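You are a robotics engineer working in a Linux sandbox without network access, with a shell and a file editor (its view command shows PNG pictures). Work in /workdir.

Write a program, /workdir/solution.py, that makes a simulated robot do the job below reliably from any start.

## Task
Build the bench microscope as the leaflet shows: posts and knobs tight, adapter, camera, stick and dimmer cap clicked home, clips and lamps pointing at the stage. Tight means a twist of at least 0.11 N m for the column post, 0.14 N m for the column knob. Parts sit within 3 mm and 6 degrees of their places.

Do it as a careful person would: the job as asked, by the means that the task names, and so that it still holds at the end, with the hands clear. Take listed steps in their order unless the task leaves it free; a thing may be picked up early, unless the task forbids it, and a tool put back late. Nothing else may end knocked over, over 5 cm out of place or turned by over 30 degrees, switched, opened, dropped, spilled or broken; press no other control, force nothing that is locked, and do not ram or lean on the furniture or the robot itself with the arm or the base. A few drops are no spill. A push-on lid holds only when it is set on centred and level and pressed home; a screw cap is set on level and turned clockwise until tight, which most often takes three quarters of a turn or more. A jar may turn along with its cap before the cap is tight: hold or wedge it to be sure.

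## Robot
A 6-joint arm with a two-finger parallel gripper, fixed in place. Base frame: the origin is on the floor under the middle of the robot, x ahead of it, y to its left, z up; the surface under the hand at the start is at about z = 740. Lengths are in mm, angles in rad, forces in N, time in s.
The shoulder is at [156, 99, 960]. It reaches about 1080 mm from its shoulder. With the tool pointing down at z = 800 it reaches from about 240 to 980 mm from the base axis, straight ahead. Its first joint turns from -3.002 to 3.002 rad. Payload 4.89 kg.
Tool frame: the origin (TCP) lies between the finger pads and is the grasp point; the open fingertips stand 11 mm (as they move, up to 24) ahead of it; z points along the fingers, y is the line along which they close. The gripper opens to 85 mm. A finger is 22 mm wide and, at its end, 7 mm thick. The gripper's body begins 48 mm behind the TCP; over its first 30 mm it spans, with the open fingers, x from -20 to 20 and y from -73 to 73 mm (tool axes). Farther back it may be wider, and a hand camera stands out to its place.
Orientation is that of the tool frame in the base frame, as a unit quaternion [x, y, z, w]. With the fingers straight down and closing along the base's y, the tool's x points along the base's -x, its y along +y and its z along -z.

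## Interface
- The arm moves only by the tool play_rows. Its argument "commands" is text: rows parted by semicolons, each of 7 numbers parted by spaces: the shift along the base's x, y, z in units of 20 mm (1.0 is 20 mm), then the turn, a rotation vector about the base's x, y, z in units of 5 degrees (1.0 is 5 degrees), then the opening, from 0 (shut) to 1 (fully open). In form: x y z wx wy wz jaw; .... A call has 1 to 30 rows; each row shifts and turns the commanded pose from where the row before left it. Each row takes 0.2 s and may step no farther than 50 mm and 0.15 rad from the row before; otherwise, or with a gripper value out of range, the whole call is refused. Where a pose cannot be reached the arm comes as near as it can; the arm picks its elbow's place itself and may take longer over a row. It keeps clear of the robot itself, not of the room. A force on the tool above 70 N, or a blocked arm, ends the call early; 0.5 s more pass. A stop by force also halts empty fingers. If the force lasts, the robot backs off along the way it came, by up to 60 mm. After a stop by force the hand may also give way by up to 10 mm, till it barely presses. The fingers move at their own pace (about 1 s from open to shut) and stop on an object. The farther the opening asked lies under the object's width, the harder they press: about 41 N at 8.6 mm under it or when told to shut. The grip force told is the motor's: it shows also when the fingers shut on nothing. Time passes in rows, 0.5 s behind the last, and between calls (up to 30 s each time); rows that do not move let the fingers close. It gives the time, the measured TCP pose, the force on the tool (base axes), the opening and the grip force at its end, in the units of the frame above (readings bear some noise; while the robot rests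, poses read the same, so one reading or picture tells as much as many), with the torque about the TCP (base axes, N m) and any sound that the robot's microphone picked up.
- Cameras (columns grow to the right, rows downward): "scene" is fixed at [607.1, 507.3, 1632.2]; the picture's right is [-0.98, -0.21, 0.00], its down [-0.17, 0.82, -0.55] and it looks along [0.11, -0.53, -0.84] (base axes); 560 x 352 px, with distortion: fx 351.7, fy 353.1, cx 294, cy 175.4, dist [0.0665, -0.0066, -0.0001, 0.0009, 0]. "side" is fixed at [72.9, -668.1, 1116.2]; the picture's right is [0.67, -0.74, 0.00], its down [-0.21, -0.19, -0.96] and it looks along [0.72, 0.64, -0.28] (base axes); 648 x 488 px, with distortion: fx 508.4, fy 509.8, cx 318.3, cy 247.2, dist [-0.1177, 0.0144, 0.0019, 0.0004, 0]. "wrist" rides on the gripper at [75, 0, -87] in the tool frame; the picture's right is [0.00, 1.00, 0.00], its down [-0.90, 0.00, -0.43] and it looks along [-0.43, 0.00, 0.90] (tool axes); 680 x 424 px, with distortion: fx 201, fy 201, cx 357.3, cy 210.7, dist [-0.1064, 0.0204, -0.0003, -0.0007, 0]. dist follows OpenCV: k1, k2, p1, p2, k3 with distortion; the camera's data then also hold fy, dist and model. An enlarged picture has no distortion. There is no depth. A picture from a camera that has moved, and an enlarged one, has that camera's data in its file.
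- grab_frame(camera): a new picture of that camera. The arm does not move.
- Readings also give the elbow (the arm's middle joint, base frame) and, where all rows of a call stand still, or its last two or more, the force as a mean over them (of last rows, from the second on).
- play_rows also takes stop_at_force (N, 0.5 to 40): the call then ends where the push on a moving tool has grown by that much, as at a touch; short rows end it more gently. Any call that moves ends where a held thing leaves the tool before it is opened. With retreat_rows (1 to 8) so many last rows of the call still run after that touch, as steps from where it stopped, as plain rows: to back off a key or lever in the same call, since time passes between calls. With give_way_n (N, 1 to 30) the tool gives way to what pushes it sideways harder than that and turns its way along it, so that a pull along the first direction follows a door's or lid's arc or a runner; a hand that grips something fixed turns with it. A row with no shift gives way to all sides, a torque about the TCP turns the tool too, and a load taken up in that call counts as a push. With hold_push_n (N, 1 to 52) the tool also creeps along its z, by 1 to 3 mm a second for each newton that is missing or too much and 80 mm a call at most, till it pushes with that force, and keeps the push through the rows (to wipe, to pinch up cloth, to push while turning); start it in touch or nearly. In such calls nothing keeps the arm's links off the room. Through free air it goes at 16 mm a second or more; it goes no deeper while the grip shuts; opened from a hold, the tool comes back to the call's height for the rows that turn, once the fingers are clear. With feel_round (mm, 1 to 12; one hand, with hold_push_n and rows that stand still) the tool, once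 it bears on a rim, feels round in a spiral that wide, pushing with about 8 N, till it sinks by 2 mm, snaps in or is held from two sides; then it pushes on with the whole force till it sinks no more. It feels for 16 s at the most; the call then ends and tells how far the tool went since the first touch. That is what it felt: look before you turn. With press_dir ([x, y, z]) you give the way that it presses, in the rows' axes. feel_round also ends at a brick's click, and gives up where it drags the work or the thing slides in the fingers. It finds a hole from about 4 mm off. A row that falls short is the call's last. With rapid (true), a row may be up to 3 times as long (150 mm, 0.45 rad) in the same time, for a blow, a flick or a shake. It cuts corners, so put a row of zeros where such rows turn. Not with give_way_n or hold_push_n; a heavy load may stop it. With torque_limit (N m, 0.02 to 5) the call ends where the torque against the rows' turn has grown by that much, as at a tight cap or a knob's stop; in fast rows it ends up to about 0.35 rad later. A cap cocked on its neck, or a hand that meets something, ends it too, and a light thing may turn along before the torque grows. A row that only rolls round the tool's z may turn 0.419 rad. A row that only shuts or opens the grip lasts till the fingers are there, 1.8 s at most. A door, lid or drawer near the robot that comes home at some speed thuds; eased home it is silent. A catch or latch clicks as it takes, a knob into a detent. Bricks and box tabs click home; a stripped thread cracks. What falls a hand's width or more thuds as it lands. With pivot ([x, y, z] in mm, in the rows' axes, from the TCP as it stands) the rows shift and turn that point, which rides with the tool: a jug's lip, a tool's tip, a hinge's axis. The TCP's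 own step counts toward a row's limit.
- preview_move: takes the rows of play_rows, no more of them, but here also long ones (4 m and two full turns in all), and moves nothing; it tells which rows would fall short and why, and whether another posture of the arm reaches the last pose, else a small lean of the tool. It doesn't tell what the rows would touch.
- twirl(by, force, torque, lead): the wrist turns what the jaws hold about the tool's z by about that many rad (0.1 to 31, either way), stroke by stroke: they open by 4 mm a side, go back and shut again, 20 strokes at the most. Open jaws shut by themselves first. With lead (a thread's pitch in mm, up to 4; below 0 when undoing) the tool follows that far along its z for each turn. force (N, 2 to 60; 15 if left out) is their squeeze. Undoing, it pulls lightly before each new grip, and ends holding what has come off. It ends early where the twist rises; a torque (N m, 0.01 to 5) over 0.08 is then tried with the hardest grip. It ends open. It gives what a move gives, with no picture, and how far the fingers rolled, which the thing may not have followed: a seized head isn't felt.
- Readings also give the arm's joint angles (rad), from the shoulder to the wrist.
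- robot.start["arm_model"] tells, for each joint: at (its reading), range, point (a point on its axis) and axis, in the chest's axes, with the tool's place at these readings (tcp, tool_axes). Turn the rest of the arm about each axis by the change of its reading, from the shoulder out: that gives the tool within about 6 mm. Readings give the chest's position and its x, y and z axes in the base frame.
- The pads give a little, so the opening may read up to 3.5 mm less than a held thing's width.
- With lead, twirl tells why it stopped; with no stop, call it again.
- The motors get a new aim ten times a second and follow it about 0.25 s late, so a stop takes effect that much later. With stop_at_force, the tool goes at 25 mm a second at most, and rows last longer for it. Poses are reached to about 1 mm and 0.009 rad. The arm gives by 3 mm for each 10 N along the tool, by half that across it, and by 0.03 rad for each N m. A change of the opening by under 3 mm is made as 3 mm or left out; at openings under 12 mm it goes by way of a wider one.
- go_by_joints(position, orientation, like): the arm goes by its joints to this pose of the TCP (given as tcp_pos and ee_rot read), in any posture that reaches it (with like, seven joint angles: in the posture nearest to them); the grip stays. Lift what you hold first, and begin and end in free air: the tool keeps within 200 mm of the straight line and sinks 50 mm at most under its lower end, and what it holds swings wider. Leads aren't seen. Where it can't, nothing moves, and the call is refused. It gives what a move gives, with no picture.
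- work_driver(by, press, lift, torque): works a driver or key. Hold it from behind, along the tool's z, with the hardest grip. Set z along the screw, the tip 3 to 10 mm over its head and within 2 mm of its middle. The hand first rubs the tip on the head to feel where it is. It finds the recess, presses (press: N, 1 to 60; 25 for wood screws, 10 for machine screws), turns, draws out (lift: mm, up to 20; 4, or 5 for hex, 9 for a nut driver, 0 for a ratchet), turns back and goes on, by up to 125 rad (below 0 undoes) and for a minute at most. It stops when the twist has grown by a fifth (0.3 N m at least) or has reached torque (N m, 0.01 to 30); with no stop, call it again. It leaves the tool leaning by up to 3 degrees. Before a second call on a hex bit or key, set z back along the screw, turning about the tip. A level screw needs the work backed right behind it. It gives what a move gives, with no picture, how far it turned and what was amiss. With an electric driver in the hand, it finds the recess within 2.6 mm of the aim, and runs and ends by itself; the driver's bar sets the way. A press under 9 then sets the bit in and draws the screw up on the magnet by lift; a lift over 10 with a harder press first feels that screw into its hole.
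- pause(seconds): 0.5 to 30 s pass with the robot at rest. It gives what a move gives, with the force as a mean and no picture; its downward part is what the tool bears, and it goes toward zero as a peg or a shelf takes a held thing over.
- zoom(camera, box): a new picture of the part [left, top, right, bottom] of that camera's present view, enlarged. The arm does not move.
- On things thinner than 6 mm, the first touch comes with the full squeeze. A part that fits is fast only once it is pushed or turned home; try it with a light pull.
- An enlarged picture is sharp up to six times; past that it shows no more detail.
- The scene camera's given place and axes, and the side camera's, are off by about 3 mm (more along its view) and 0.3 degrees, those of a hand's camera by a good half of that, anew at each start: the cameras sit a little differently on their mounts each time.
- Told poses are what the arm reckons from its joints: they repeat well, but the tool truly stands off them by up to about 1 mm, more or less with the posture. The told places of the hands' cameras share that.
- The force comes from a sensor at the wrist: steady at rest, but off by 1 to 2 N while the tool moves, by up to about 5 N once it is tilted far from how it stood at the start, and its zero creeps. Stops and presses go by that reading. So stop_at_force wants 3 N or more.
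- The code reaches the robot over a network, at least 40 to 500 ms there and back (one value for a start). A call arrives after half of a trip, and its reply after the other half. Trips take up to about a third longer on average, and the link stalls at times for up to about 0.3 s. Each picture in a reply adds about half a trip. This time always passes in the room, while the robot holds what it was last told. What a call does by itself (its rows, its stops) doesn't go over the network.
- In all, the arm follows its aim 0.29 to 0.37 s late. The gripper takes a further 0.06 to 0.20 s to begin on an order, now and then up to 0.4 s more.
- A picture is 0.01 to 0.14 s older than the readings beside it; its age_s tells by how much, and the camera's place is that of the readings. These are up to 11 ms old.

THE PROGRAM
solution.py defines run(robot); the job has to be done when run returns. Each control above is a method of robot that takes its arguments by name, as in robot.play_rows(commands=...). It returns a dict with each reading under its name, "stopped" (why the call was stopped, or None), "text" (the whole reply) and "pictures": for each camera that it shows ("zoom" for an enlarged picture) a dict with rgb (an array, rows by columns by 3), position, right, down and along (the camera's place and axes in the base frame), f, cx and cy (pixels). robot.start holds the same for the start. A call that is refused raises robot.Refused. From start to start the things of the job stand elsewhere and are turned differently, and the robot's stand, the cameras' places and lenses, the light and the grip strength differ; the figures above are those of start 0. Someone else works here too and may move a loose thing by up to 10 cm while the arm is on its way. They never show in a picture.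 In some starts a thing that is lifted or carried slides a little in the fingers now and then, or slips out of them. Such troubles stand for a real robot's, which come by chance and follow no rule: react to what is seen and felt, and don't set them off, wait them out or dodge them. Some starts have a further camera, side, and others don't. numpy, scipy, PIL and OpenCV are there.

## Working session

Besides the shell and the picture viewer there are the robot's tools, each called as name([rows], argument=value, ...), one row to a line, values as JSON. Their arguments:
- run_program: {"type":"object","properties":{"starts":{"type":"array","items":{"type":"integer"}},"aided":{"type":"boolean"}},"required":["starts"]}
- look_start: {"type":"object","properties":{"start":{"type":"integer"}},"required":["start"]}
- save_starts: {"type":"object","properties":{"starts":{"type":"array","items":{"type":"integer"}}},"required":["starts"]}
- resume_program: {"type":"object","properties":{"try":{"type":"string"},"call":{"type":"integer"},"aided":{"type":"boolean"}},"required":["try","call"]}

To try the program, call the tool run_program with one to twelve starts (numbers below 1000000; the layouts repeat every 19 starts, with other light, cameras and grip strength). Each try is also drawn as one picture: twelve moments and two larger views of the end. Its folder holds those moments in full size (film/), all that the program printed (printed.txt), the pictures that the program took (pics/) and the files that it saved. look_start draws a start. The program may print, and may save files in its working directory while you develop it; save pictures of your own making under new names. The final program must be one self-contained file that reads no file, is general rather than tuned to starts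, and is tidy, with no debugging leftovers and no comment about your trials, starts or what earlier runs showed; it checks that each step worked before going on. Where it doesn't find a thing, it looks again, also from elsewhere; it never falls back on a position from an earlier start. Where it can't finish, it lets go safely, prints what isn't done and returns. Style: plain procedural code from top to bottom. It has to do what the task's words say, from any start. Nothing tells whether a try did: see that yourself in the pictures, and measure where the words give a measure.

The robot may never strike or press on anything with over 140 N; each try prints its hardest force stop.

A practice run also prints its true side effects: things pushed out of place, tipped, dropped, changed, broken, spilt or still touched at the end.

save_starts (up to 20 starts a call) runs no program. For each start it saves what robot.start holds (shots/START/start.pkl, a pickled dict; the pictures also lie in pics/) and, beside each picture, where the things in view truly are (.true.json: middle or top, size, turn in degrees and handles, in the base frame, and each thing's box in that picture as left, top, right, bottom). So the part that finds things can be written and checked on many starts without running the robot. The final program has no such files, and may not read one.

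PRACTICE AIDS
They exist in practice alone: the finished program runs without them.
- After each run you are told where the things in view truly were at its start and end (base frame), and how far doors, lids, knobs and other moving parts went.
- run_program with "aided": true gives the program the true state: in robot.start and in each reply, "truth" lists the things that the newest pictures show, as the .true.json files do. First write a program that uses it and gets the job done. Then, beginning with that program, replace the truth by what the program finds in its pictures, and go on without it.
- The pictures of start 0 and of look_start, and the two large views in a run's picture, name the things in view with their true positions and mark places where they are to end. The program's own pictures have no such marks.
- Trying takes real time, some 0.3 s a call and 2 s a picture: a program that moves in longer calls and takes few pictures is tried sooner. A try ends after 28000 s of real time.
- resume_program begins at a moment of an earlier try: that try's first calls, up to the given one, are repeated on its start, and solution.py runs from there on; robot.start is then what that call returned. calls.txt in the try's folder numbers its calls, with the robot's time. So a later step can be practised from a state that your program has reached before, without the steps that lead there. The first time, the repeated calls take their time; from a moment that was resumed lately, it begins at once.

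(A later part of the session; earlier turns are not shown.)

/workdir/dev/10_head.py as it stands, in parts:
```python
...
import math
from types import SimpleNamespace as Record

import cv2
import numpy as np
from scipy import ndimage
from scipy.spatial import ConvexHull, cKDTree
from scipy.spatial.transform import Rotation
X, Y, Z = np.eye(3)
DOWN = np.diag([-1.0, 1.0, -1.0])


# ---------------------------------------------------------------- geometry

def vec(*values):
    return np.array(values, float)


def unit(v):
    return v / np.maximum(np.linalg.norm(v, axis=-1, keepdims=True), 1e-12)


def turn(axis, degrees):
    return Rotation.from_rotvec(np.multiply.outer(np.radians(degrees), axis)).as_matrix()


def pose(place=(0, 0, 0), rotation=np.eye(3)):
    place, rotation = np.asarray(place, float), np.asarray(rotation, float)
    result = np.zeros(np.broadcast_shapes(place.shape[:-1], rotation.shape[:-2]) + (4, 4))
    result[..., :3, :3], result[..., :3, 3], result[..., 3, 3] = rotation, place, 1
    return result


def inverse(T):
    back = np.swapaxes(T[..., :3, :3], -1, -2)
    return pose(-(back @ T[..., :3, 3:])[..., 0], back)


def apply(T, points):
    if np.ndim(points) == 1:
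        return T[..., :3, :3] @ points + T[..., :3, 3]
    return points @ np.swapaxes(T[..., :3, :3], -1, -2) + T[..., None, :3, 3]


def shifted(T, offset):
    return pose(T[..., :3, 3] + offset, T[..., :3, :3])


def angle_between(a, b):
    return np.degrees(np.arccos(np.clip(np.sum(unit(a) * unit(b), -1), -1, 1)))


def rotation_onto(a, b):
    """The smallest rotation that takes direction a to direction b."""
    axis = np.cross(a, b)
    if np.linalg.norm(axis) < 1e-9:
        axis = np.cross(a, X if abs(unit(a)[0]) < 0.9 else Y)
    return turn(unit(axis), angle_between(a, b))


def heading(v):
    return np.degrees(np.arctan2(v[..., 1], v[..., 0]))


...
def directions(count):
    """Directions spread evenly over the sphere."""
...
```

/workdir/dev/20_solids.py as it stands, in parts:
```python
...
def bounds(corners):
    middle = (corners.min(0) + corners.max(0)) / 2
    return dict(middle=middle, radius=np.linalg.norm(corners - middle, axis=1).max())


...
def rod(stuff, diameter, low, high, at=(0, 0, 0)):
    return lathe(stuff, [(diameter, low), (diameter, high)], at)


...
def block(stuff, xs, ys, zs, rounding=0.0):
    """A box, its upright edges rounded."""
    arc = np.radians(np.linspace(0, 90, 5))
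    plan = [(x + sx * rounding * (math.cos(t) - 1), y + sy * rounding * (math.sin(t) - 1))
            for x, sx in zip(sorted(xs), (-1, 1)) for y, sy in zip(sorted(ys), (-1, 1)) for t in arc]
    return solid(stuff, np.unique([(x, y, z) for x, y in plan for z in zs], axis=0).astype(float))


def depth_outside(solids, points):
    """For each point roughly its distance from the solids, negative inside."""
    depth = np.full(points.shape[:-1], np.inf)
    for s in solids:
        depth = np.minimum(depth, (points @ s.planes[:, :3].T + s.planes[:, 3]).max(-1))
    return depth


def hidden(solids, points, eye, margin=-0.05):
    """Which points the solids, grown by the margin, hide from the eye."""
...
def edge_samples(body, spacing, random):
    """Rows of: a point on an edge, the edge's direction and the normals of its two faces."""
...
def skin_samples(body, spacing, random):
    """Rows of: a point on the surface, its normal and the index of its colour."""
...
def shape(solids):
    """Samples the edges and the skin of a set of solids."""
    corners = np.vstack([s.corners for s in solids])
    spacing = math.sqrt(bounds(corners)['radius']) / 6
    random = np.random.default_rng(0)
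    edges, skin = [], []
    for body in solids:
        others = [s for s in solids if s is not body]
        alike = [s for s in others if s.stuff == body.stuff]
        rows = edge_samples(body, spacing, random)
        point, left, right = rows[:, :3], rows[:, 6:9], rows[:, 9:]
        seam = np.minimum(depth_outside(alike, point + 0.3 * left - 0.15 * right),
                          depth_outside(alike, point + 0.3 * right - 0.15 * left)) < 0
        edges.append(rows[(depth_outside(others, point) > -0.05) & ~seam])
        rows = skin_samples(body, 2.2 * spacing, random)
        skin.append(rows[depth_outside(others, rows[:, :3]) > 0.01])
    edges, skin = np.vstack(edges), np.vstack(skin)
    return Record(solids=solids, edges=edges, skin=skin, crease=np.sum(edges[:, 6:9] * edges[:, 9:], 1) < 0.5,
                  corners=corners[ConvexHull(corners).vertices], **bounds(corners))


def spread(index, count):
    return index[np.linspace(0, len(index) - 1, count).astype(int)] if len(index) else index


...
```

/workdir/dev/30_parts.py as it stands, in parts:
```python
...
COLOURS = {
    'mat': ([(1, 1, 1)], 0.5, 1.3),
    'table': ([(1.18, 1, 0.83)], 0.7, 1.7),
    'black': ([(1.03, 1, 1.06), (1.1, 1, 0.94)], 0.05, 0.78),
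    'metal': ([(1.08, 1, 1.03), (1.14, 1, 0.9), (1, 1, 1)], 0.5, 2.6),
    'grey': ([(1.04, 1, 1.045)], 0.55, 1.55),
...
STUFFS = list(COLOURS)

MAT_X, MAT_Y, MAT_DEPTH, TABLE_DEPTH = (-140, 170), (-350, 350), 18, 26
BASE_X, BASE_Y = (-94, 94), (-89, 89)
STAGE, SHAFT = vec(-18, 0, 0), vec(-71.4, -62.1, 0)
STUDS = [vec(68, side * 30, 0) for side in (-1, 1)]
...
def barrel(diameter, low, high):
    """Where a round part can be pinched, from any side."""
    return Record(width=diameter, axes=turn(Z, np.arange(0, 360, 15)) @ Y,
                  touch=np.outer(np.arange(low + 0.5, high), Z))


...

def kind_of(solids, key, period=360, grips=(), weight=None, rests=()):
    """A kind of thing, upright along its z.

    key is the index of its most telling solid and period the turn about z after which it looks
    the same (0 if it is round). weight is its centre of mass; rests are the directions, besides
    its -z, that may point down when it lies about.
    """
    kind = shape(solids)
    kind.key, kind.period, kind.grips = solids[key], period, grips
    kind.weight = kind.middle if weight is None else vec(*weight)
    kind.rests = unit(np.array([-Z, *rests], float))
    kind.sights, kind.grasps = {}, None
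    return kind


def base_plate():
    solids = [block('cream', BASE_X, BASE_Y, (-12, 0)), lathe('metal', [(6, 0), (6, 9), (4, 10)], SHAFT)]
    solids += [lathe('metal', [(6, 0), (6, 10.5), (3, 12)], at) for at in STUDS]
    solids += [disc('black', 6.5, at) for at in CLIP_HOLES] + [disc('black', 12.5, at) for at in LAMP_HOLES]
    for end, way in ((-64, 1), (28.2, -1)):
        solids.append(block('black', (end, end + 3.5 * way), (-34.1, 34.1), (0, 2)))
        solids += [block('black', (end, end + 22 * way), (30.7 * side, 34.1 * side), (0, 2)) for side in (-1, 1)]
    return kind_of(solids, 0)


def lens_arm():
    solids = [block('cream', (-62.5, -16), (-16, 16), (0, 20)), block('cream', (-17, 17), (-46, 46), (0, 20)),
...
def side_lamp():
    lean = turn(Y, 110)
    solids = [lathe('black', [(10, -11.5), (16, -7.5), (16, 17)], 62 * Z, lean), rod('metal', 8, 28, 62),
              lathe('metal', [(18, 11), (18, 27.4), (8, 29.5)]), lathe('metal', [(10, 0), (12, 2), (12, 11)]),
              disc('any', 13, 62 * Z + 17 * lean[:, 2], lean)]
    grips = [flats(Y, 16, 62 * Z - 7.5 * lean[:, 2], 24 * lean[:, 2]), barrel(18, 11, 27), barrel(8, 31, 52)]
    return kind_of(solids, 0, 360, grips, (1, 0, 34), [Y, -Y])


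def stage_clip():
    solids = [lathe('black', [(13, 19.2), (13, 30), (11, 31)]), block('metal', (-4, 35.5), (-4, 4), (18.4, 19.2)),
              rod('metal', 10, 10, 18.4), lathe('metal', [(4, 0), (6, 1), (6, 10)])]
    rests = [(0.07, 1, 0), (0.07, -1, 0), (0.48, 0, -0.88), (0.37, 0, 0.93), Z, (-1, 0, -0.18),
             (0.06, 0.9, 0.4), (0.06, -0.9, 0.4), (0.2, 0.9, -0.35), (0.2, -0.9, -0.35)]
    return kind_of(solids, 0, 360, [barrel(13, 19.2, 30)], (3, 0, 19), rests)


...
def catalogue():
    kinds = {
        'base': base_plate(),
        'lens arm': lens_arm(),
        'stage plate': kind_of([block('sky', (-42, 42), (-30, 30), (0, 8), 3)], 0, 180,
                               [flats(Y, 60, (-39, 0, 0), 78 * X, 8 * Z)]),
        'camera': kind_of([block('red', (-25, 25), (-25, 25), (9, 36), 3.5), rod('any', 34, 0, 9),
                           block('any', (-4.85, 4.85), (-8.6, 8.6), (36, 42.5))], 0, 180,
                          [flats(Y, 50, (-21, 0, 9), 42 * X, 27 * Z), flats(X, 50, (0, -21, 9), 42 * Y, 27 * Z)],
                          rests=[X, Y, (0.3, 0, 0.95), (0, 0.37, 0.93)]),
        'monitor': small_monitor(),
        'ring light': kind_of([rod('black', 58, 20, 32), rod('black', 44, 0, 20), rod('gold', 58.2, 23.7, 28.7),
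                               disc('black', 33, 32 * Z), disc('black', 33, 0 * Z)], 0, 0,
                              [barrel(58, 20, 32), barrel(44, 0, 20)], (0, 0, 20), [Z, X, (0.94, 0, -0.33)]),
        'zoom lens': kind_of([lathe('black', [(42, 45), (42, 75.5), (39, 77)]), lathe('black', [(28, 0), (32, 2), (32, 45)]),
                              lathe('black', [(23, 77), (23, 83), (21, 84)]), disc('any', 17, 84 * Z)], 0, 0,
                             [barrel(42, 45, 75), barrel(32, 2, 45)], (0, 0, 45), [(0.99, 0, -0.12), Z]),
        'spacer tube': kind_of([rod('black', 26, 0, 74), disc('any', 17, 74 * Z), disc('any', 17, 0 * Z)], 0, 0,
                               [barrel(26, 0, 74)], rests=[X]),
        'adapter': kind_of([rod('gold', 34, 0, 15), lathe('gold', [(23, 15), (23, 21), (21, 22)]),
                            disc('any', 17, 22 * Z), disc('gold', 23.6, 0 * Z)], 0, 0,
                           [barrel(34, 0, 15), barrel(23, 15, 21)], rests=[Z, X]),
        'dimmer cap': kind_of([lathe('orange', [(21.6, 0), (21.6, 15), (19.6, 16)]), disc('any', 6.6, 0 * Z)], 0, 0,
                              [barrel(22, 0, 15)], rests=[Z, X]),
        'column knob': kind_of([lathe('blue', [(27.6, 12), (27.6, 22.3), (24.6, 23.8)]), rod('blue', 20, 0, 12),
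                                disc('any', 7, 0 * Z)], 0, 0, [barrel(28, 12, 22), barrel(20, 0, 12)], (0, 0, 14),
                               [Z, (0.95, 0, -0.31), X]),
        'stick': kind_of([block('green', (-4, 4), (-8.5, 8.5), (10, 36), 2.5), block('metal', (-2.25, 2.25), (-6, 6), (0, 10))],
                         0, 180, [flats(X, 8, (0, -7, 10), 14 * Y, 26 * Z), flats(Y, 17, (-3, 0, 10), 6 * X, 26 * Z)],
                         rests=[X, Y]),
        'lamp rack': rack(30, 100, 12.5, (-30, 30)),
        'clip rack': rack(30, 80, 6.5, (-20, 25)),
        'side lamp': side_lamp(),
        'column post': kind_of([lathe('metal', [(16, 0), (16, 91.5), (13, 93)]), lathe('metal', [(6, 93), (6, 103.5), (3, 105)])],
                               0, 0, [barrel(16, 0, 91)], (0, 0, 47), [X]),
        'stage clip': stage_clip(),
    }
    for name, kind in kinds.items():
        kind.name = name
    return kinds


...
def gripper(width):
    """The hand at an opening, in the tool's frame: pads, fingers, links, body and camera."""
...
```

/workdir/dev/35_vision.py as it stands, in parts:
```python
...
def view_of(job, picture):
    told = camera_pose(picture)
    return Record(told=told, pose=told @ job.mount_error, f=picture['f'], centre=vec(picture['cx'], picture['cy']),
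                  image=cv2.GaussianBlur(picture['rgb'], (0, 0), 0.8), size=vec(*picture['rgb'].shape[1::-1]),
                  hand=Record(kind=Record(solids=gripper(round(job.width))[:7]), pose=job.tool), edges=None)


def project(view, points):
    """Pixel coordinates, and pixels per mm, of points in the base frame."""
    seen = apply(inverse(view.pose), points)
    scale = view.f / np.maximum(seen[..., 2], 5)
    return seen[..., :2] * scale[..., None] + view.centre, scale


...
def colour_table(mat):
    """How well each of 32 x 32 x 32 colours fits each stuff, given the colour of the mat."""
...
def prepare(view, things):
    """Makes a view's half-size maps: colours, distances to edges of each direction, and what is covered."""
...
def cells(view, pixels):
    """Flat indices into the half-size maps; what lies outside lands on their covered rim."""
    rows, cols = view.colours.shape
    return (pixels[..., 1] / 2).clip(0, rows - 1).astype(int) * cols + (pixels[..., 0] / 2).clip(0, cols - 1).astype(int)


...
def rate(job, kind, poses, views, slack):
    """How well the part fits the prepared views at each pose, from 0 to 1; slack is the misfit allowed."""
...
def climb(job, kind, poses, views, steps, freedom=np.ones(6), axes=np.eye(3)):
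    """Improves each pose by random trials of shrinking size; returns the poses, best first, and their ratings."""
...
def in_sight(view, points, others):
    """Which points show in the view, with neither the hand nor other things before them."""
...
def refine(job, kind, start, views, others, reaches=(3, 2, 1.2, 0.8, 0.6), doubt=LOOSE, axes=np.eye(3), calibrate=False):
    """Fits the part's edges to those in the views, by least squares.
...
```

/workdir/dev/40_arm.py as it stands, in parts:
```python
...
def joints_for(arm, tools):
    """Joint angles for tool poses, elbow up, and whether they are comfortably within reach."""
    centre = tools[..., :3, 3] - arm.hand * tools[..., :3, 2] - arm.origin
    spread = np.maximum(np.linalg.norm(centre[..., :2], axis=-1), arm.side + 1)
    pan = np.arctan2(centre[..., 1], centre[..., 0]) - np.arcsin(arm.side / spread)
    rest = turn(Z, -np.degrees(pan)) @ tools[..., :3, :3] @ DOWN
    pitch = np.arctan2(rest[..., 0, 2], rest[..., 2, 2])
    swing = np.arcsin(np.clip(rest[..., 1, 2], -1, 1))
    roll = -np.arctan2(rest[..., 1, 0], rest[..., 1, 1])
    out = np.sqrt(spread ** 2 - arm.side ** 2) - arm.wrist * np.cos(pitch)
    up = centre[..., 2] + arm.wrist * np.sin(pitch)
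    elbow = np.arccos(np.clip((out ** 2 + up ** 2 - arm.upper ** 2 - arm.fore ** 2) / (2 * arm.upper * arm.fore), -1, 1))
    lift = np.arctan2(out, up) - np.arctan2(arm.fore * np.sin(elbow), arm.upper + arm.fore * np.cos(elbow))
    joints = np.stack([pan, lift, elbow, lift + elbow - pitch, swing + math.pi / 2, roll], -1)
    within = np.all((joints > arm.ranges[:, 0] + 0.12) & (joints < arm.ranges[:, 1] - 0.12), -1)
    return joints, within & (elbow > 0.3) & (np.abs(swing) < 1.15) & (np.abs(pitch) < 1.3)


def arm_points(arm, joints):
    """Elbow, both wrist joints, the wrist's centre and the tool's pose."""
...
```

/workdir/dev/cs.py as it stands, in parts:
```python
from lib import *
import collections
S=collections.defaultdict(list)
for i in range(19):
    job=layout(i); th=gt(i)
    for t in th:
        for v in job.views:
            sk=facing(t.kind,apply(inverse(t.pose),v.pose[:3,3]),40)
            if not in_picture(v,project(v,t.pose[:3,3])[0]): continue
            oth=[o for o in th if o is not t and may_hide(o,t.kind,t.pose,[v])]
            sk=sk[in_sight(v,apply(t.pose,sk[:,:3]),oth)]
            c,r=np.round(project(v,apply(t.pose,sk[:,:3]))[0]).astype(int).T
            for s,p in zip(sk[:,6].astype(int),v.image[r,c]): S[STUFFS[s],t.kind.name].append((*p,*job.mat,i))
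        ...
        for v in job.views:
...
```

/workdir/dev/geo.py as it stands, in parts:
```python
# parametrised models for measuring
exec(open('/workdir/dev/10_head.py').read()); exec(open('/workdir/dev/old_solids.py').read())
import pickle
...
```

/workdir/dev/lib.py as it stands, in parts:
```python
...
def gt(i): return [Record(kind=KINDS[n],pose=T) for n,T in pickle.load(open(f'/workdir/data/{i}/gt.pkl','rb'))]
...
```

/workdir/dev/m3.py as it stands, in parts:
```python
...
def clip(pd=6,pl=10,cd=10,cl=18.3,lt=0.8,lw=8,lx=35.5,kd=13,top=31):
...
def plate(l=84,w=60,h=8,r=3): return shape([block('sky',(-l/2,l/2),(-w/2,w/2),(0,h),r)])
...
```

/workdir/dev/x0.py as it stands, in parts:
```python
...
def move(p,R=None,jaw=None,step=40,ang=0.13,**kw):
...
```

View /tmp/m.png

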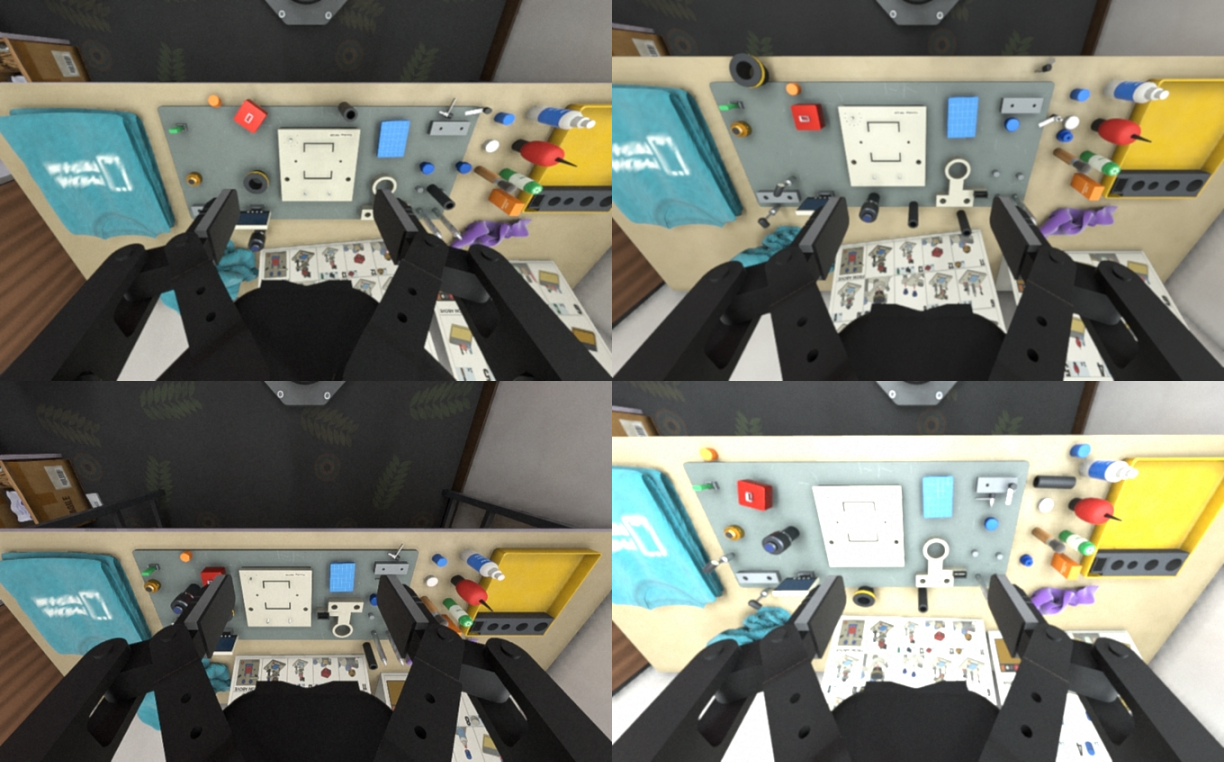

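```bash
cd /workdir/dev
python - <<'E'
s=open('30_parts.py').read()
s=s.replace("""MAT_X, MAT_Y, MAT_DEPTH, TABLE_DEPTH = (-140, 170), (-350, 350), 18, 26
BASE_X, BASE_Y = (-94, 94), (-89, 89)
""","""TABLE_GUESS, BASE_OVER_MAT, BASE_OVER_TABLE = 740, 18, 26
""").replace("block('cream', BASE_X, BASE_Y, (-12, 0))","block('cream', (-94, 94), (-89, 89), (-12, 0))")
s=s.replace("weight=None, rests=()):","weight=None, rests=(), count=1, perch=0):")
s=s.replace("""    its -z, that may point down when it lies about.
""","""    its -z, that may point down when it lies about. perch is the height of a stand that it may be on.
""")
s=s.replace("    kind.sights, kind.grasps = {}, None\n","    kind.count, kind.perches = count, sorted({0, perch})\n    kind.sights, kind.pinches = {}, {}\n")
s=s.replace("    return kind_of(solids, 0)\n\n\ndef lens_arm","    return kind_of(solids, 0, perch=14)\n\n\ndef lens_arm")
s=s.replace("grips, (1, 0, 34), [Y, -Y])","grips, (1, 0, 34), [Y, -Y], count=2)")
s=s.replace("[barrel(13, 19.2, 30)], (3, 0, 19), rests)","[barrel(13, 19.2, 30), barrel(10, 10, 18), barrel(6, 1, 10)], (3, 0, 19), rests,\n                   count=2, perch=4)")
s=s.replace("(-39, 0, 0), 78 * X, 8 * Z)]),","(-39, 0, 0), 78 * X, 8 * Z)], perch=8),")
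s=s.replace("[barrel(26, 0, 74)], rests=[X]),","[barrel(26, 0, 74)], rests=[X], count=2),")
s=s.replace("[Z, (0.95, 0, -0.31), X]),","[X, Z, (0.95, 0, -0.31)], count=2),")
s=s.replace("(0, 0, 47), [X]),\n        'stage clip': stage_clip(),","(0, 0, 47), [X], count=2),\n        'stage clip': stage_clip(),\n        'peg': kind_of([rod('grey', 16, 0, 10)], 0, 0, count=2),")
s=s.replace("        'base': base_plate(),\n","        'mat': kind_of([block('mat', (-155, 155), (-350, 350), (-0.5, 0), 12)], 0, 180),\n        'base': base_plate(),\n")
s=s.replace("[Z, X, (0.94, 0, -0.33)]),","[Z, X, (0.94, 0, -0.33), (0.22, 0, -0.98)]),")
s=s.replace("rests=[Z, X]),","rests=[X, Z]),")
open('30_parts.py','w').write(s)
s=open('20_solids.py').read()
s=s.replace("corners=corners[ConvexHull(corners).vertices], **bounds(corners))","points=np.vstack([edges[:, :3], skin[:, :3]]), corners=corners[ConvexHull(corners).vertices],\n                  **bounds(corners))")
open('20_solids.py','w').write(s)
s=open('40_arm.py').read()
s=s.replace("""    within = np.all((joints > arm.ranges[:, 0] + 0.12) & (joints < arm.ranges[:, 1] - 0.12), -1)
    return joints, within & (elbow > 0.3) & (np.abs(swing) < 1.15) & (np.abs(pitch) < 1.3)""",
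"""    in_range = np.all((joints > arm.ranges[:, 0] + 0.1) & (joints < arm.ranges[:, 1] - 0.1), -1)
    return joints, in_range & (elbow > 0.3) & (out > 190) & (np.abs(swing) < 1.15) & (np.abs(pitch) < 1.3)""").replace("spread","span")
open('40_arm.py','w').write(s)
E
cat > 36_search.py <<'E'
# ---------------------------------------------------------------- searching for parts

def ground(job, points):
    """The height of table, mat or base plate under each point."""
    height = np.full(points.shape[:-1], float(job.table))
    for slab in job.slabs:
        local = (points[..., :2] - slab.pose[:2, 3]) @ slab.pose[:2, :2]
        height[np.all(np.abs(local) < slab.kind.corners[:, :2].max(0), -1)] = slab.pose[2, 3]
    return height


def middle_of(thing):
    return apply(thing.pose, thing.kind.middle)


def grid(middle, half_x, half_y, spacing):
    xs, ys = np.meshgrid(np.arange(-half_x, half_x + 0.1, spacing), np.arange(-half_y, half_y + 0.1, spacing), indexing='ij')
    return np.stack([xs.ravel(), ys.ravel(), np.zeros(xs.size)], 1) + middle


def resting(kind, down, step=15):
    """The rotations of a part that lies with the given direction down."""
    period = kind.period if abs(down[2]) > 0.999 else 360
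    return turn(Z, np.arange(0, max(period, 1), step)) @ rotation_onto(down, -Z)


def shows_stuff(job, stuff, points, views):
    """How well the colour at each point, over the prepared views that see it, fits a stuff."""
    total, count = np.zeros(len(points)), np.full(len(points), 0.3)
    left = np.arange(len(points))
    for view in views:
        index = cells(view, project(view, points[left])[0])
        free = view.covered.ravel()[index] == 0
        total[left] += free * job.colours[STUFFS.index(stuff), view.colours.ravel()[index]]
        count[left] += free
        left = left[count[left] - 3 * total[left] < 2]
    return total / count


def distinct(kind, poses, apart, limit):
    """The first poses that differ from one another by some mm."""
    marks = kind.middle + kind.radius * np.array([Z, -Z, X] if kind.period == 360 else [Z, -Z])
    marks, kept = apply(poses, marks), []
    left = np.arange(len(poses))
    while len(left) and len(kept) < limit:
        kept.append(left[0])
        left = left[np.linalg.norm(marks[left] - marks[left[0]], axis=2).max(1) > apart]
    return poses[kept]


def first_guesses(job, kind, patch, views):
    """Poses at which a part would rest within a patch (middle, half sizes) and roughly match the views."""
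    spacing = np.clip(kind.radius / 12, 2.5, 6)
    keys, guesses = grid(*patch, spacing), []
    levels = ground(job, keys)
    for down, perch in [(-Z, perch) for perch in kind.perches] + [(down, 0) for down in kind.rests[1:]]:
        rotations = resting(kind, down)
        keys[:, 2] = levels + perch + np.max((kind.corners - kind.key.middle) @ down)
        fit = shows_stuff(job, kind.key.stuff, keys, views)
        most = 50000 if kind.key.stuff in ('metal', 'grey', 'cream') else 6000
        seeds = np.argsort(-fit)[:min(np.sum(fit > 0.5), most // len(rotations))]
        poses = pose(keys[seeds, None] - rotations @ kind.key.middle, rotations).reshape(-1, 4, 4)
        best = np.argsort(-rate(job, kind, poses, views, 1.2 * spacing))[:600]
        guesses.extend(distinct(kind, poses[best], 0.4 * kind.radius, 8))
    return guesses


def look_alikes(kind, place):
    """The poses that are easily mistaken for this one."""
    turns = [turn(X, 180)] + [turn(Z, 90), turn(Y, 180)] * (kind.period > 0) + [turn(Z, 180)] * (kind.period == 360)
    return np.array([place @ pose(about - rotation @ about, rotation)
                     for rotation in turns for about in (kind.key.middle, kind.middle)])


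def search(job, kind, patch, views, others, hints=()):
    """The best fit of a kind of part within a patch of the bench, or None."""
    for view in views:
        prepare(view, [other for other in others if other not in job.slabs or kind.key.stuff in ('cream', 'metal', 'grey')])
    guesses, fits = first_guesses(job, kind, patch, views), [refine(job, kind, hint, views, others) for hint in hints]
    if guesses:
        poses, ratings = climb(job, kind, np.array(guesses), views, (3, 2.5))
        poses, ratings = climb(job, kind, poses[:16], views, (2, 1.5, 1))
        fits += [refine(job, kind, place, views, others) for place in distinct(kind, poses[ratings > 0.7 * ratings[0]], 4, 6)]
    best = max(fits, key=lambda fit: belief(job, fit, others), default=None)
    if best is None or belief(job, best, others) == 0:
        return None
    poses, ratings = climb(job, kind, look_alikes(kind, best.pose), views, (1.5, 1))
    close = ratings > 0.75 * rate(job, kind, best.pose[None], views, 1)
    fits = [best] + [refine(job, kind, place, views, others) for place in poses[close][:4]]
    best = max(fits, key=lambda fit: belief(job, fit, others))
    best.belief = belief(job, best, others)
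    return best


def belief(job, fit, others):
    """A fit's quality, lessened if little of it was seen, if it does not rest on anything or if it has misled before."""
    corners = apply(fit.pose, fit.kind.corners)
    height = np.min(corners[:, 2] - ground(job, corners))
    if fit.shown < 0.7 or height < -9 or any(overlap(fit, other) for other in others):
        return 0
    footing = max(math.exp(-0.5 * ((height - perch) / 2.5) ** 2) for perch in fit.kind.perches)
    misled = sum(old.kind is fit.kind and np.linalg.norm(middle_of(old) - middle_of(fit)) < 10 for old in job.mirages)
    return fit.quality * (0.65 + 0.35 * footing) * fit.shown / (fit.shown + 0.25) * 0.7 ** misled


def overlap(a, b):
    if np.linalg.norm(middle_of(a) - middle_of(b)) > a.kind.radius + b.kind.radius:
        return False
    depth = depth_outside(b.kind.solids, apply(inverse(b.pose) @ a.pose, a.kind.skin[::5, :3]))
    return np.mean(depth < 0.5) > 0.3


E
cat > 45_room.py <<'E'
# ---------------------------------------------------------------- the room that the hand needs

# The hand always comes and goes straight down and up, so maps of heights (1 mm cells) tell where it fits.
MAP_HALF = vec(420, 620)
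MARGINS, MARGIN_COSTS = (1, 3, 7, 14), vec(1.5, 0.6, 0.25)
LINK_SKIN = 62 * directions(120)[60:]


def map_cells(job, points):
    cell = (points[..., :2] - job.map_middle + MAP_HALF).clip(0, 2 * MAP_HALF - 1).astype(int)
    return cell[..., 0] * int(2 * MAP_HALF[1]) + cell[..., 1]


def map_points(job, spacing):
    """The middles of the map's cells, if these were some mm wide."""
    points = grid(vec(*job.map_middle, 0), *(MAP_HALF - spacing / 2), spacing)
    return points.reshape(*(2 * MAP_HALF / spacing).astype(int), 3)


def heap(job, heights, points):
    np.maximum.at(heights.reshape(-1), map_cells(job, points), points[:, 2])


def room(job, but=None):
    """For each cell of the map, the height of what is within each margin of it; one thing may be left out."""
    things = [thing for thing in job.things if thing is not but]
    key = [id(job.floor)] + [thing.pose.tobytes() for thing in things]
    if job.room is None or job.room.key != key:
        heights, layers = job.floor.copy(), []
        heap(job, heights, np.vstack([np.zeros((0, 3))] + [apply(thing.pose, thing.kind.points) for thing in things]))
        for margin in range(1, MARGINS[-1] + 1):
            heights = cv2.dilate(heights, cv2.getStructuringElement(cv2.MORPH_RECT if margin % 2 else cv2.MORPH_CROSS, (3, 3)))
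            if margin in MARGINS:
                layers.append(heights.ravel())
        job.room = Record(key=key, floor=job.floor, layers=np.stack(layers, 1))
    return job.room.layers


def clutter_heights(job, views):
    """Heights of all that is not a known part: ground, and what no view shows to be empty above it."""
    for view in views:
        prepare(view, job.things)
        view.covered = cv2.dilate(view.covered, np.ones((3, 3), np.uint8))
    bare = job.colours[[STUFFS.index('mat'), STUFFS.index('table')]].max(0) > 0.2
    columns = map_points(job, 4)
    rise = np.zeros(columns.shape[:2], np.float32)
    columns[..., 2] = ground(job, columns)
    growing = np.flatnonzero(np.ones(rise.shape))
    for level in range(4, 200, 4):
        points = columns.reshape(-1, 3)[growing] + level * Z
        empty, filled = np.zeros((2, len(points)))
        for view in views:
            index = cells(view, project(view, points)[0])
            free, plain = view.covered.ravel()[index] == 0, bare[view.colours.ravel()[index]]
            empty += free & plain
            filled += free & ~plain
        rise.ravel()[growing[(filled >= 2) & (empty < 0.2 * filled)]] = level + 2
        growing = growing[rise.ravel()[growing] > level - 10]
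    # No view tells the height of what is broad. Cloth and paper rise gently, and the floor does not rise at all.
    broad = cv2.morphologyEx((rise > 0).astype(np.uint8), cv2.MORPH_OPEN, cv2.getStructuringElement(cv2.MORPH_ELLIPSE, (19, 19)))
    slope = 25 + 3 * cv2.distanceTransform((rise > 0).astype(np.uint8), cv2.DIST_L2, 3)
    rise = np.where(cv2.dilate(broad, np.ones((5, 5))) > 0, np.minimum(rise, slope), rise)
    rise[(broad > 0) & (columns[..., 0] < apply(job.slabs[0].pose, job.slabs[0].kind.corners)[:, 0].min())] = 0
    return (ground(job, map_points(job, 1)) + np.kron(rise, np.ones((4, 4)))).astype(np.float32)


@functools.lru_cache(64)
def hand_points(width, sparse=False):
    """Points all over the hand at an opening; the farther from the fingertips, the more room they claim."""
    random, points = np.random.default_rng(0), []
    for body in gripper(width):
        spacing, extra = (2, 0) if body.middle[2] > -22 else (4, 2) if body.middle[2] > -80 else (9, 6)
        rows = [body.corners] + [edge_samples(body, spacing * (4 if sparse else 1), random)[:, :3]]
        rows += [] if sparse else [skin_samples(body, 2 * spacing, random)[:, :3]]
        points.append(np.vstack(rows) + extra * unit(np.vstack(rows) - body.middle))
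    return np.vstack(points)


def link_points(job, tools):
    """Points on the undersides of the forearm and the wrist joints."""
    elbow, *wrist = arm_points(job.arm, joints_for(job.arm, tools)[0])[:4]
    middles = np.stack([*wrist, 0.75 * wrist[0] + 0.25 * elbow, (wrist[1] + wrist[2]) / 2], -2)
    return (middles[..., None, :] + LINK_SKIN).reshape(*tools.shape[:-2], -1, 3)


def headroom(job, layers, points):
    """How far sets of points are above the map, at each margin."""
    return np.min(points[..., 2:] - layers[map_cells(job, points)], -2)


def crowding(job, layers, points):
    """What it costs that sets of points come near to things; infinite if they would touch."""
    gaps = headroom(job, layers, points)
    cost = 2 / np.maximum(gaps[..., 0], 0.8) + (gaps[..., 1:] < 0.8) @ MARGIN_COSTS
    return np.where(gaps[..., 0] > 0.8, cost, np.inf)


def free_spots(job, layers, count):
    """The places on the mat that are farthest from everything and easy to reach."""
    points = map_points(job, 4)
    points[..., 2] = job.slabs[0].pose[2, 3]
    level = np.abs(layers[map_cells(job, points), 1] - points[..., 2]) < 1
    merit = np.minimum(4 * cv2.distanceTransform(level.astype(np.uint8), cv2.DIST_L2, 3), 70)
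    merit -= np.abs(np.linalg.norm(points[..., :2], axis=-1) - 660) / 15
    merit[~level] = -np.inf
    spots = []
    for _ in range(count):
        spots.append(points.reshape(-1, 3)[merit.argmax()])
        merit[np.linalg.norm(points - spots[-1], axis=-1) < 50] = -np.inf
    return spots


E
cat > 50_move.py <<'E'
# ---------------------------------------------------------------- moving

class Mishap(Exception):
    """A step did not go as planned."""


def note(job, reply):
    job.tool = pose(reply['tcp_pos'], Rotation.from_quat(reply['ee_rot']).as_matrix())
    job.width, job.force = reply['gripper_width'], np.array(reply['ft_force'], float)
    job.clicked = job.clicked or 'snap' in str(reply.get('heard'))
    return reply['stopped']


def play(job, path, **options):
    """Runs through poses, one to a row; returns why it stopped, or None."""
    for first in range(0, len(path), 30):
        poses = np.array([job.aim, *path[first:first + 30]])
        turns = Rotation.from_matrix(poses[1:, :3, :3] @ np.swapaxes(poses[:-1, :3, :3], 1, 2)).as_rotvec()
        rows = np.column_stack([np.diff(poses[:, :3, 3], axis=0) / 20, np.degrees(turns) / 5, np.full(len(turns), job.jaw / 85)])
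        stopped = note(job, job.robot.play_rows(commands='; '.join(' '.join(f'{v:.4f}' for v in row) for row in rows), **options))
        astray = np.linalg.norm(job.tool[:3, 3] - poses[-1, :3, 3]) > 8 and 'hold_push_n' not in options
        job.aim = job.tool if stopped or astray or 'hold_push_n' in options else poses[-1]
        if job.held and job.width < 1.5:
            raise Mishap(f'the {job.held.kind.name} slipped out of the fingers')
        if stopped or astray:
            return stopped or 'the arm fell short'
    return None


def line(start, end, step, turn_step=0.14):
    """Poses from start to end in even steps."""
    shift, spin = end[:3, 3] - start[:3, 3], Rotation.from_matrix(end[:3, :3] @ start[:3, :3].T).as_rotvec()
    count = max(1, math.ceil(max(np.linalg.norm(shift) / step, np.linalg.norm(spin) / turn_step)))
    share = np.arange(1, count + 1)[:, None] / count
    return pose(start[:3, 3] + share * shift, Rotation.from_rotvec(share * spin).as_matrix() @ start[:3, :3])


def route(job, start, end):
    """Poses along an easy swing of the joints, with a gentle start and stop."""
    first, last = joints_for(job.arm, np.array([start, end]))[0]
    for count in range(2, 120):
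        pace = np.minimum(np.minimum(np.arange(1, count + 1), np.arange(count, 0, -1)), 3)
        share = np.r_[0, np.cumsum(pace)][:, None] / pace.sum()
        path = arm_points(job.arm, first + share * (last - first))[-1]
        path[:, :3, 3] += (1 - share) * (start[:3, 3] - path[0, :3, 3]) + share * (end[:3, 3] - path[-1, :3, 3])
        path[:, 2, 3] = start[2, 3] + share[:, 0] * (end[2, 3] - start[2, 3])
        turns = Rotation.from_matrix(path[1:, :3, :3] @ np.swapaxes(path[:-1, :3, :3], 1, 2)).magnitude()
        if turns.max() < 0.145 and np.linalg.norm(np.diff(path[:, :3, 3], axis=0), axis=1).max() < 48:
            break
    return path


def lift_needed(job, tools, jaw):
    """How much higher the tool would have to be to pass freely over everything, with what it holds."""
    points = [hand_points(round(job.width), True)]
    points += [apply(job.held.grip, job.held.kind.points[::4]) - 8 * tools.reshape(-1, 4, 4)[0, 2, :3]] if job.held else [hand_points(jaw, True)]
    points = np.concatenate([apply(tools, np.vstack(points)), link_points(job, tools)], -2)
    return 15 - headroom(job, room(job), points)[..., -1]


def raised(job, tool, level):
    """The pose lifted to a level, and drawn in as far as the arm's reach asks."""
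    tool = shifted(tool, max(level - tool[2, 3], 0) * Z)
    tools = shifted(tool, -np.outer(np.arange(0, 120, 5), unit(tool[:3, 3] * (1, 1, 0))))
    return tools[np.argmax(joints_for(job.arm, tools)[1])]


def travel(job, target, jaw=85):
    """Goes to a pose: up as far as needed, across and down. An empty hand opens to jaw on the way."""
    path = route(job, job.aim, target)
    lift = lift_needed(job, np.vstack([line(a, b, 14) for a, b in zip(path, path[1:])] + [path[:1]]), jaw)
    levels = np.concatenate([line(a, b, 14)[:, 2, 3] for a, b in zip(path, path[1:])] + [path[:1, 2, 3]])
    level = np.max((levels + lift)[lift > 2], initial=0)
    start, end = raised(job, job.aim, level), raised(job, target, level)
    if start[2, 3] > job.aim[2, 3] + 1:
        go(job, line(job.aim, start, 25))
    job.jaw = job.jaw if job.held else jaw
    down = [end] + [*line(end, target, 25)] * int(end[2, 3] > target[2, 3] + 1)
    go(job, [*route(job, job.aim, end)[1:], *down, target])


def go(job, path):
    stopped = play(job, path)
    if stopped:
        raise Mishap(stopped)


def settle(job, target):
    """Takes out what is left of the error after a move."""
    go(job, [*line(job.aim, target, 8, 0.06), target])
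    for _ in range(2):
        if np.linalg.norm(job.tool[:3, 3] - target[:3, 3]) > 0.45 or angle_between(job.tool[:3, 2], target[:3, 2]) > 0.4:
            job.aim = job.tool
            go(job, [target, target])


def set_jaw(job, opening):
    job.jaw = opening
    play(job, [job.aim])


def rise(job):
    """Goes straight up until the hand is clear of everything."""
    go(job, line(job.aim, raised(job, job.aim, job.aim[2, 3] + max(lift_needed(job, job.aim, round(job.jaw)), 5)), 20))


E
cat > 55_look.py <<'E'
# ---------------------------------------------------------------- looking

VIEW_WAYS = np.vstack([turn(Z, np.arange(0, 360, 45)) @ turn(Y, 32) @ Z, turn(Y, -5) @ Z])


def picture(job, target, times):
    """An enlarged view, from the wrist camera, of what is around a point."""
    lens, size = job.lens, vec(*job.lens['rgb'].shape[1::-1])
    matrix = np.array([[lens['f'], 0, lens['cx']], [0, lens['fy'], lens['cy']], [0, 0, 1]])
    seen = apply(inverse(job.tool @ job.mount), target[None])
    pixel = cv2.projectPoints(seen, np.zeros(3), np.zeros(3), matrix, np.array(lens['dist'], float))[0].ravel()
    half = size / 2 / times
    pixel = pixel.clip(half, size - half)
    box = [int(v) for v in (*(pixel - half), *(pixel + half))]
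    return view_of(job, job.robot.zoom(camera='wrist', box=box)['pictures']['zoom'])


def picture_of(job, target, radius):
    distance = np.linalg.norm(apply(job.tool, job.mount[:3, 3]) - target)
    return picture(job, target, np.clip(distance / (radius + 12), 1.5, 5.5))


def view_pose(job, target, way, distance, yaw=0):
    """A free pose, within reach, from which the camera sees the target from about the given way; or None."""
    for back in range(0, 300, 30):
        eyes = target + np.outer(distance + np.arange(0, 200, 20), way) - back * unit(target * (1, 1, 0))
        rays = (target - eyes) @ turn(Z, yaw)
        ahead = np.degrees(np.arctan2(rays[:, 0], -rays[:, 2]))
        for pitch in (ahead - ahead.clip(2, 12), ahead + 6):
            rotations = turn(Z, yaw) @ turn(Y, -pitch) @ DOWN
            tools = pose(eyes - rotations @ job.mount[:3, 3], rotations)
            tools = tools[joints_for(job.arm, tools)[1]]
            tools = tools[lift_needed(job, tools, 85) < 0] if len(tools) else tools
            if len(tools):
                return tools[0]
    return None


def close_views(job, thing, count):
    """Pictures of a thing from nearby, from different sides on which little is in the way."""
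    target, marks = middle_of(thing), apply(thing.pose, spread(thing.kind.skin[:, :3], 40))
    near = [other for other in job.things if other is not thing and np.linalg.norm(middle_of(other) - target) < 200]
    tools = [view_pose(job, target, way, 165 + thing.kind.radius) for way in VIEW_WAYS]
    tools = np.array([tool for tool in tools if tool is not None]).reshape(-1, 4, 4)
    eyes, merit, views = apply(tools, job.mount[:3, 3]), np.ones(len(tools)), []
    for k, eye in enumerate(eyes):
        covered = [hidden(other.kind.solids, apply(inverse(other.pose), marks), apply(inverse(other.pose), eye)) for other in near]
        merit[k] = (1.2 - np.mean(np.any(covered, 0))) * 300 / (100 + np.linalg.norm(eye - target))
    for _ in range(min(count, len(tools))):
        k = np.argmax(merit - np.linalg.norm(tools[:, :3, 3] - job.tool[:3, 3], axis=1) / 2000 + job.random.uniform(0, 0.05, len(merit)))
        travel(job, tools[k])
        views.append(picture_of(job, target, 1.15 * thing.kind.radius))
        merit = merit * np.minimum(angle_between(eyes - target, eyes[k] - target) / 42, 1)
    return views


def guess_mat_colour(view):
    """The colour that is common in a picture, along with the table's colour as it goes with it."""
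    pixels = np.log(view.image[::6, ::6].reshape(-1, 3) + 1.0)
    trials = spread(pixels[pixels.min(1) > 4], 300)
    counts = []
    for wanted in (trials, np.minimum(trials + np.log(1.38 * vec(*COLOURS['table'][0][0])), math.log(256))):
        miss = pixels - wanted[:, None]
        counts.append(np.sum((np.ptp(miss, axis=2) < 0.07) & (np.abs(miss.mean(2)) < 0.15), 1))
    return np.exp(trials[np.argmax(np.minimum(*counts))])


def find_base(job):
    """Looks over the bench from high up, from one place after another, for the base plate."""
    for x, y in ((680, -40), (680, 220), (680, -300), (520, -40), (820, -40)):
        target = vec(x, y, job.table)
        travel(job, view_pose(job, target, turn(Y, -10) @ Z, 460))
        view = picture(job, target, 1.4)
        job.colours = colour_table(guess_mat_colour(view))
        base = search(job, job.kinds['base'], (target, 200, 260), [view], [])
        if base and base.belief > 0.25:
            return base
    raise Mishap('the base plate is nowhere to be seen')


def calibrate(job, base, views):
    """Fits the base plate and the camera's seat on the hand together."""
    fit = refine(job, base.kind, base.pose, views, [], (8, 6, 4, 3, 2, 1.2, 0.8, 0.6), calibrate=True)
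    for view in views:
        view.pose = view.told @ job.mount_error
    base.pose = pose(fit.pose[:3, 3], turn(Z, heading(fit.pose[:3, 0])))
    job.table = base.pose[2, 3] - BASE_OVER_TABLE
    return fit.edges


def sweep(job):
    """Pictures of the whole bench, row by row."""
    views, offset = [], job.random.uniform(-25, 25, 3) * bool(job.views)
    for row, x in enumerate((-150, 20, 190)):
        for y in (-330, -110, 110, 330)[::(-1) ** row]:
            target = apply(job.base.pose, vec(x, y, -BASE_OVER_MAT) + offset)
            tool = view_pose(job, target, turn(Y, -8) @ Z, 330)
            if tool is not None:
                travel(job, tool)
                views += [picture(job, target + side * 180 * Y, 2.6) for side in (-1, 1)]
    return views


def learn_bench(job):
    """Finds the base plate and the mat, and learns the camera's seat and the colours."""
    job.base = find_base(job)
    views = []
    for yaw, lean in ((-100, 15), (0, 38), (0, -12), (100, 15)):
        tool = view_pose(job, job.base.pose[:3, 3], turn(Z, yaw) @ turn(Y, -lean) @ Z, 250, yaw)
        if tool is not None:
            travel(job, tool)
            views.append(picture(job, job.base.pose[:3, 3], 2))
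    calibrate(job, job.base, views)
    job.views = sweep(job)
    if calibrate(job, job.base, views + job.views) < 0.4:
        raise Mishap('the base plate is not seen clearly')
    job.map_middle, job.things = job.base.pose[:2, 3], [job.base]
    around = apply(job.base.pose, grid(-BASE_OVER_MAT * Z, 130, 300, 8))
    pixels = [view.image[tuple(project(view, around[in_sight(view, around, job.things)])[0].astype(int).T[::-1])] for view in job.views]
    job.colours = colour_table(np.median(np.vstack(pixels), 0))
    mat, flat = job.kinds['mat'], vec(20, 20, 0.01, 0.01, 0.01, 3)
    starts = job.base.pose @ pose(grid(-BASE_OVER_MAT * Z, 30, 30, 30))
    fits = [refine(job, mat, start, job.views, job.things, (20, 12, 8, 4, 2, 1), flat) for start in starts]
    job.slabs = [max(fits, key=lambda fit: fit.edges), job.base]


def take_stock(job, first=None):
    """Finds all that lies loose in the sweep's pictures, beginning with one kind, and maps the rest."""
    before, job.things = job.things, [job.base] + [step.part for step in job.steps if step.done]
    patch = (job.base.pose[:3, 3] + 30 * X, 240, 460)
    for kind in sorted(list(job.kinds.values())[2:], key=lambda kind: kind is not first):
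        for _ in range(kind.count - sum(thing.kind is kind for thing in job.things)):
            hints = [thing.pose for thing in before if thing.kind is kind]
            fit = search(job, kind, patch, job.views, job.things, hints)
            if fit is None or fit.belief < 0.2:
                break
            job.things.append(fit)
    job.floor = clutter_heights(job, job.views)
    heap(job, job.floor, job.stands)


def survey(job, first):
    job.views = sweep(job)
    take_stock(job, first)


def others_than(job, thing):
    return [other for other in job.things if other is not thing]


def inspect(job, thing):
    """Looks closely at a loose thing and corrects its pose; tells whether it is there."""
    for _ in range(2):
        thing.views = close_views(job, thing, 3)
        patch = (apply(thing.pose, thing.kind.key.middle), 25, 25)
        fit = search(job, thing.kind, patch, thing.views, others_than(job, thing), [thing.pose])
        if fit is None or fit.belief < 0.25:
            return False
        moved, thing.pose = np.linalg.norm(middle_of(fit) - middle_of(thing)), fit.pose
        if moved < 12 and fit.belief > 0.38:
            break
    return fit.belief > 0.3


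def locate(job, kind, wanted):
    """A loose part of a kind, freshly seen; the wanted one if that is still there."""
    for _ in range(4):
        used = [id(step.part) for step in job.steps if step.done]
        loose = [thing for thing in job.things if thing.kind is kind and id(thing) not in used]
        if loose:
            thing = max(loose, key=lambda thing: (thing is wanted, thing.belief))
            if inspect(job, thing):
                return thing
            job.mirages.append(thing)
        survey(job, kind)
    return None


E
python - <<'E'
s=open('10_head.py').read()
s=s.replace("from types import SimpleNamespace as Record\n","").replace("from scipy import ndimage\n","").replace("ConvexHull, cKDTree","ConvexHull")
s=s.replace("""DOWN = np.diag([-1.0, 1.0, -1.0])
""","""DOWN = np.diag([-1.0, 1.0, -1.0])


class Record:
    \"\"\"A bundle of named values.\"\"\"

    def __init__(self, **values):
        vars(self).update(values)
""")
open('10_head.py','w').write(s)
E
```

```text
(no output)
```

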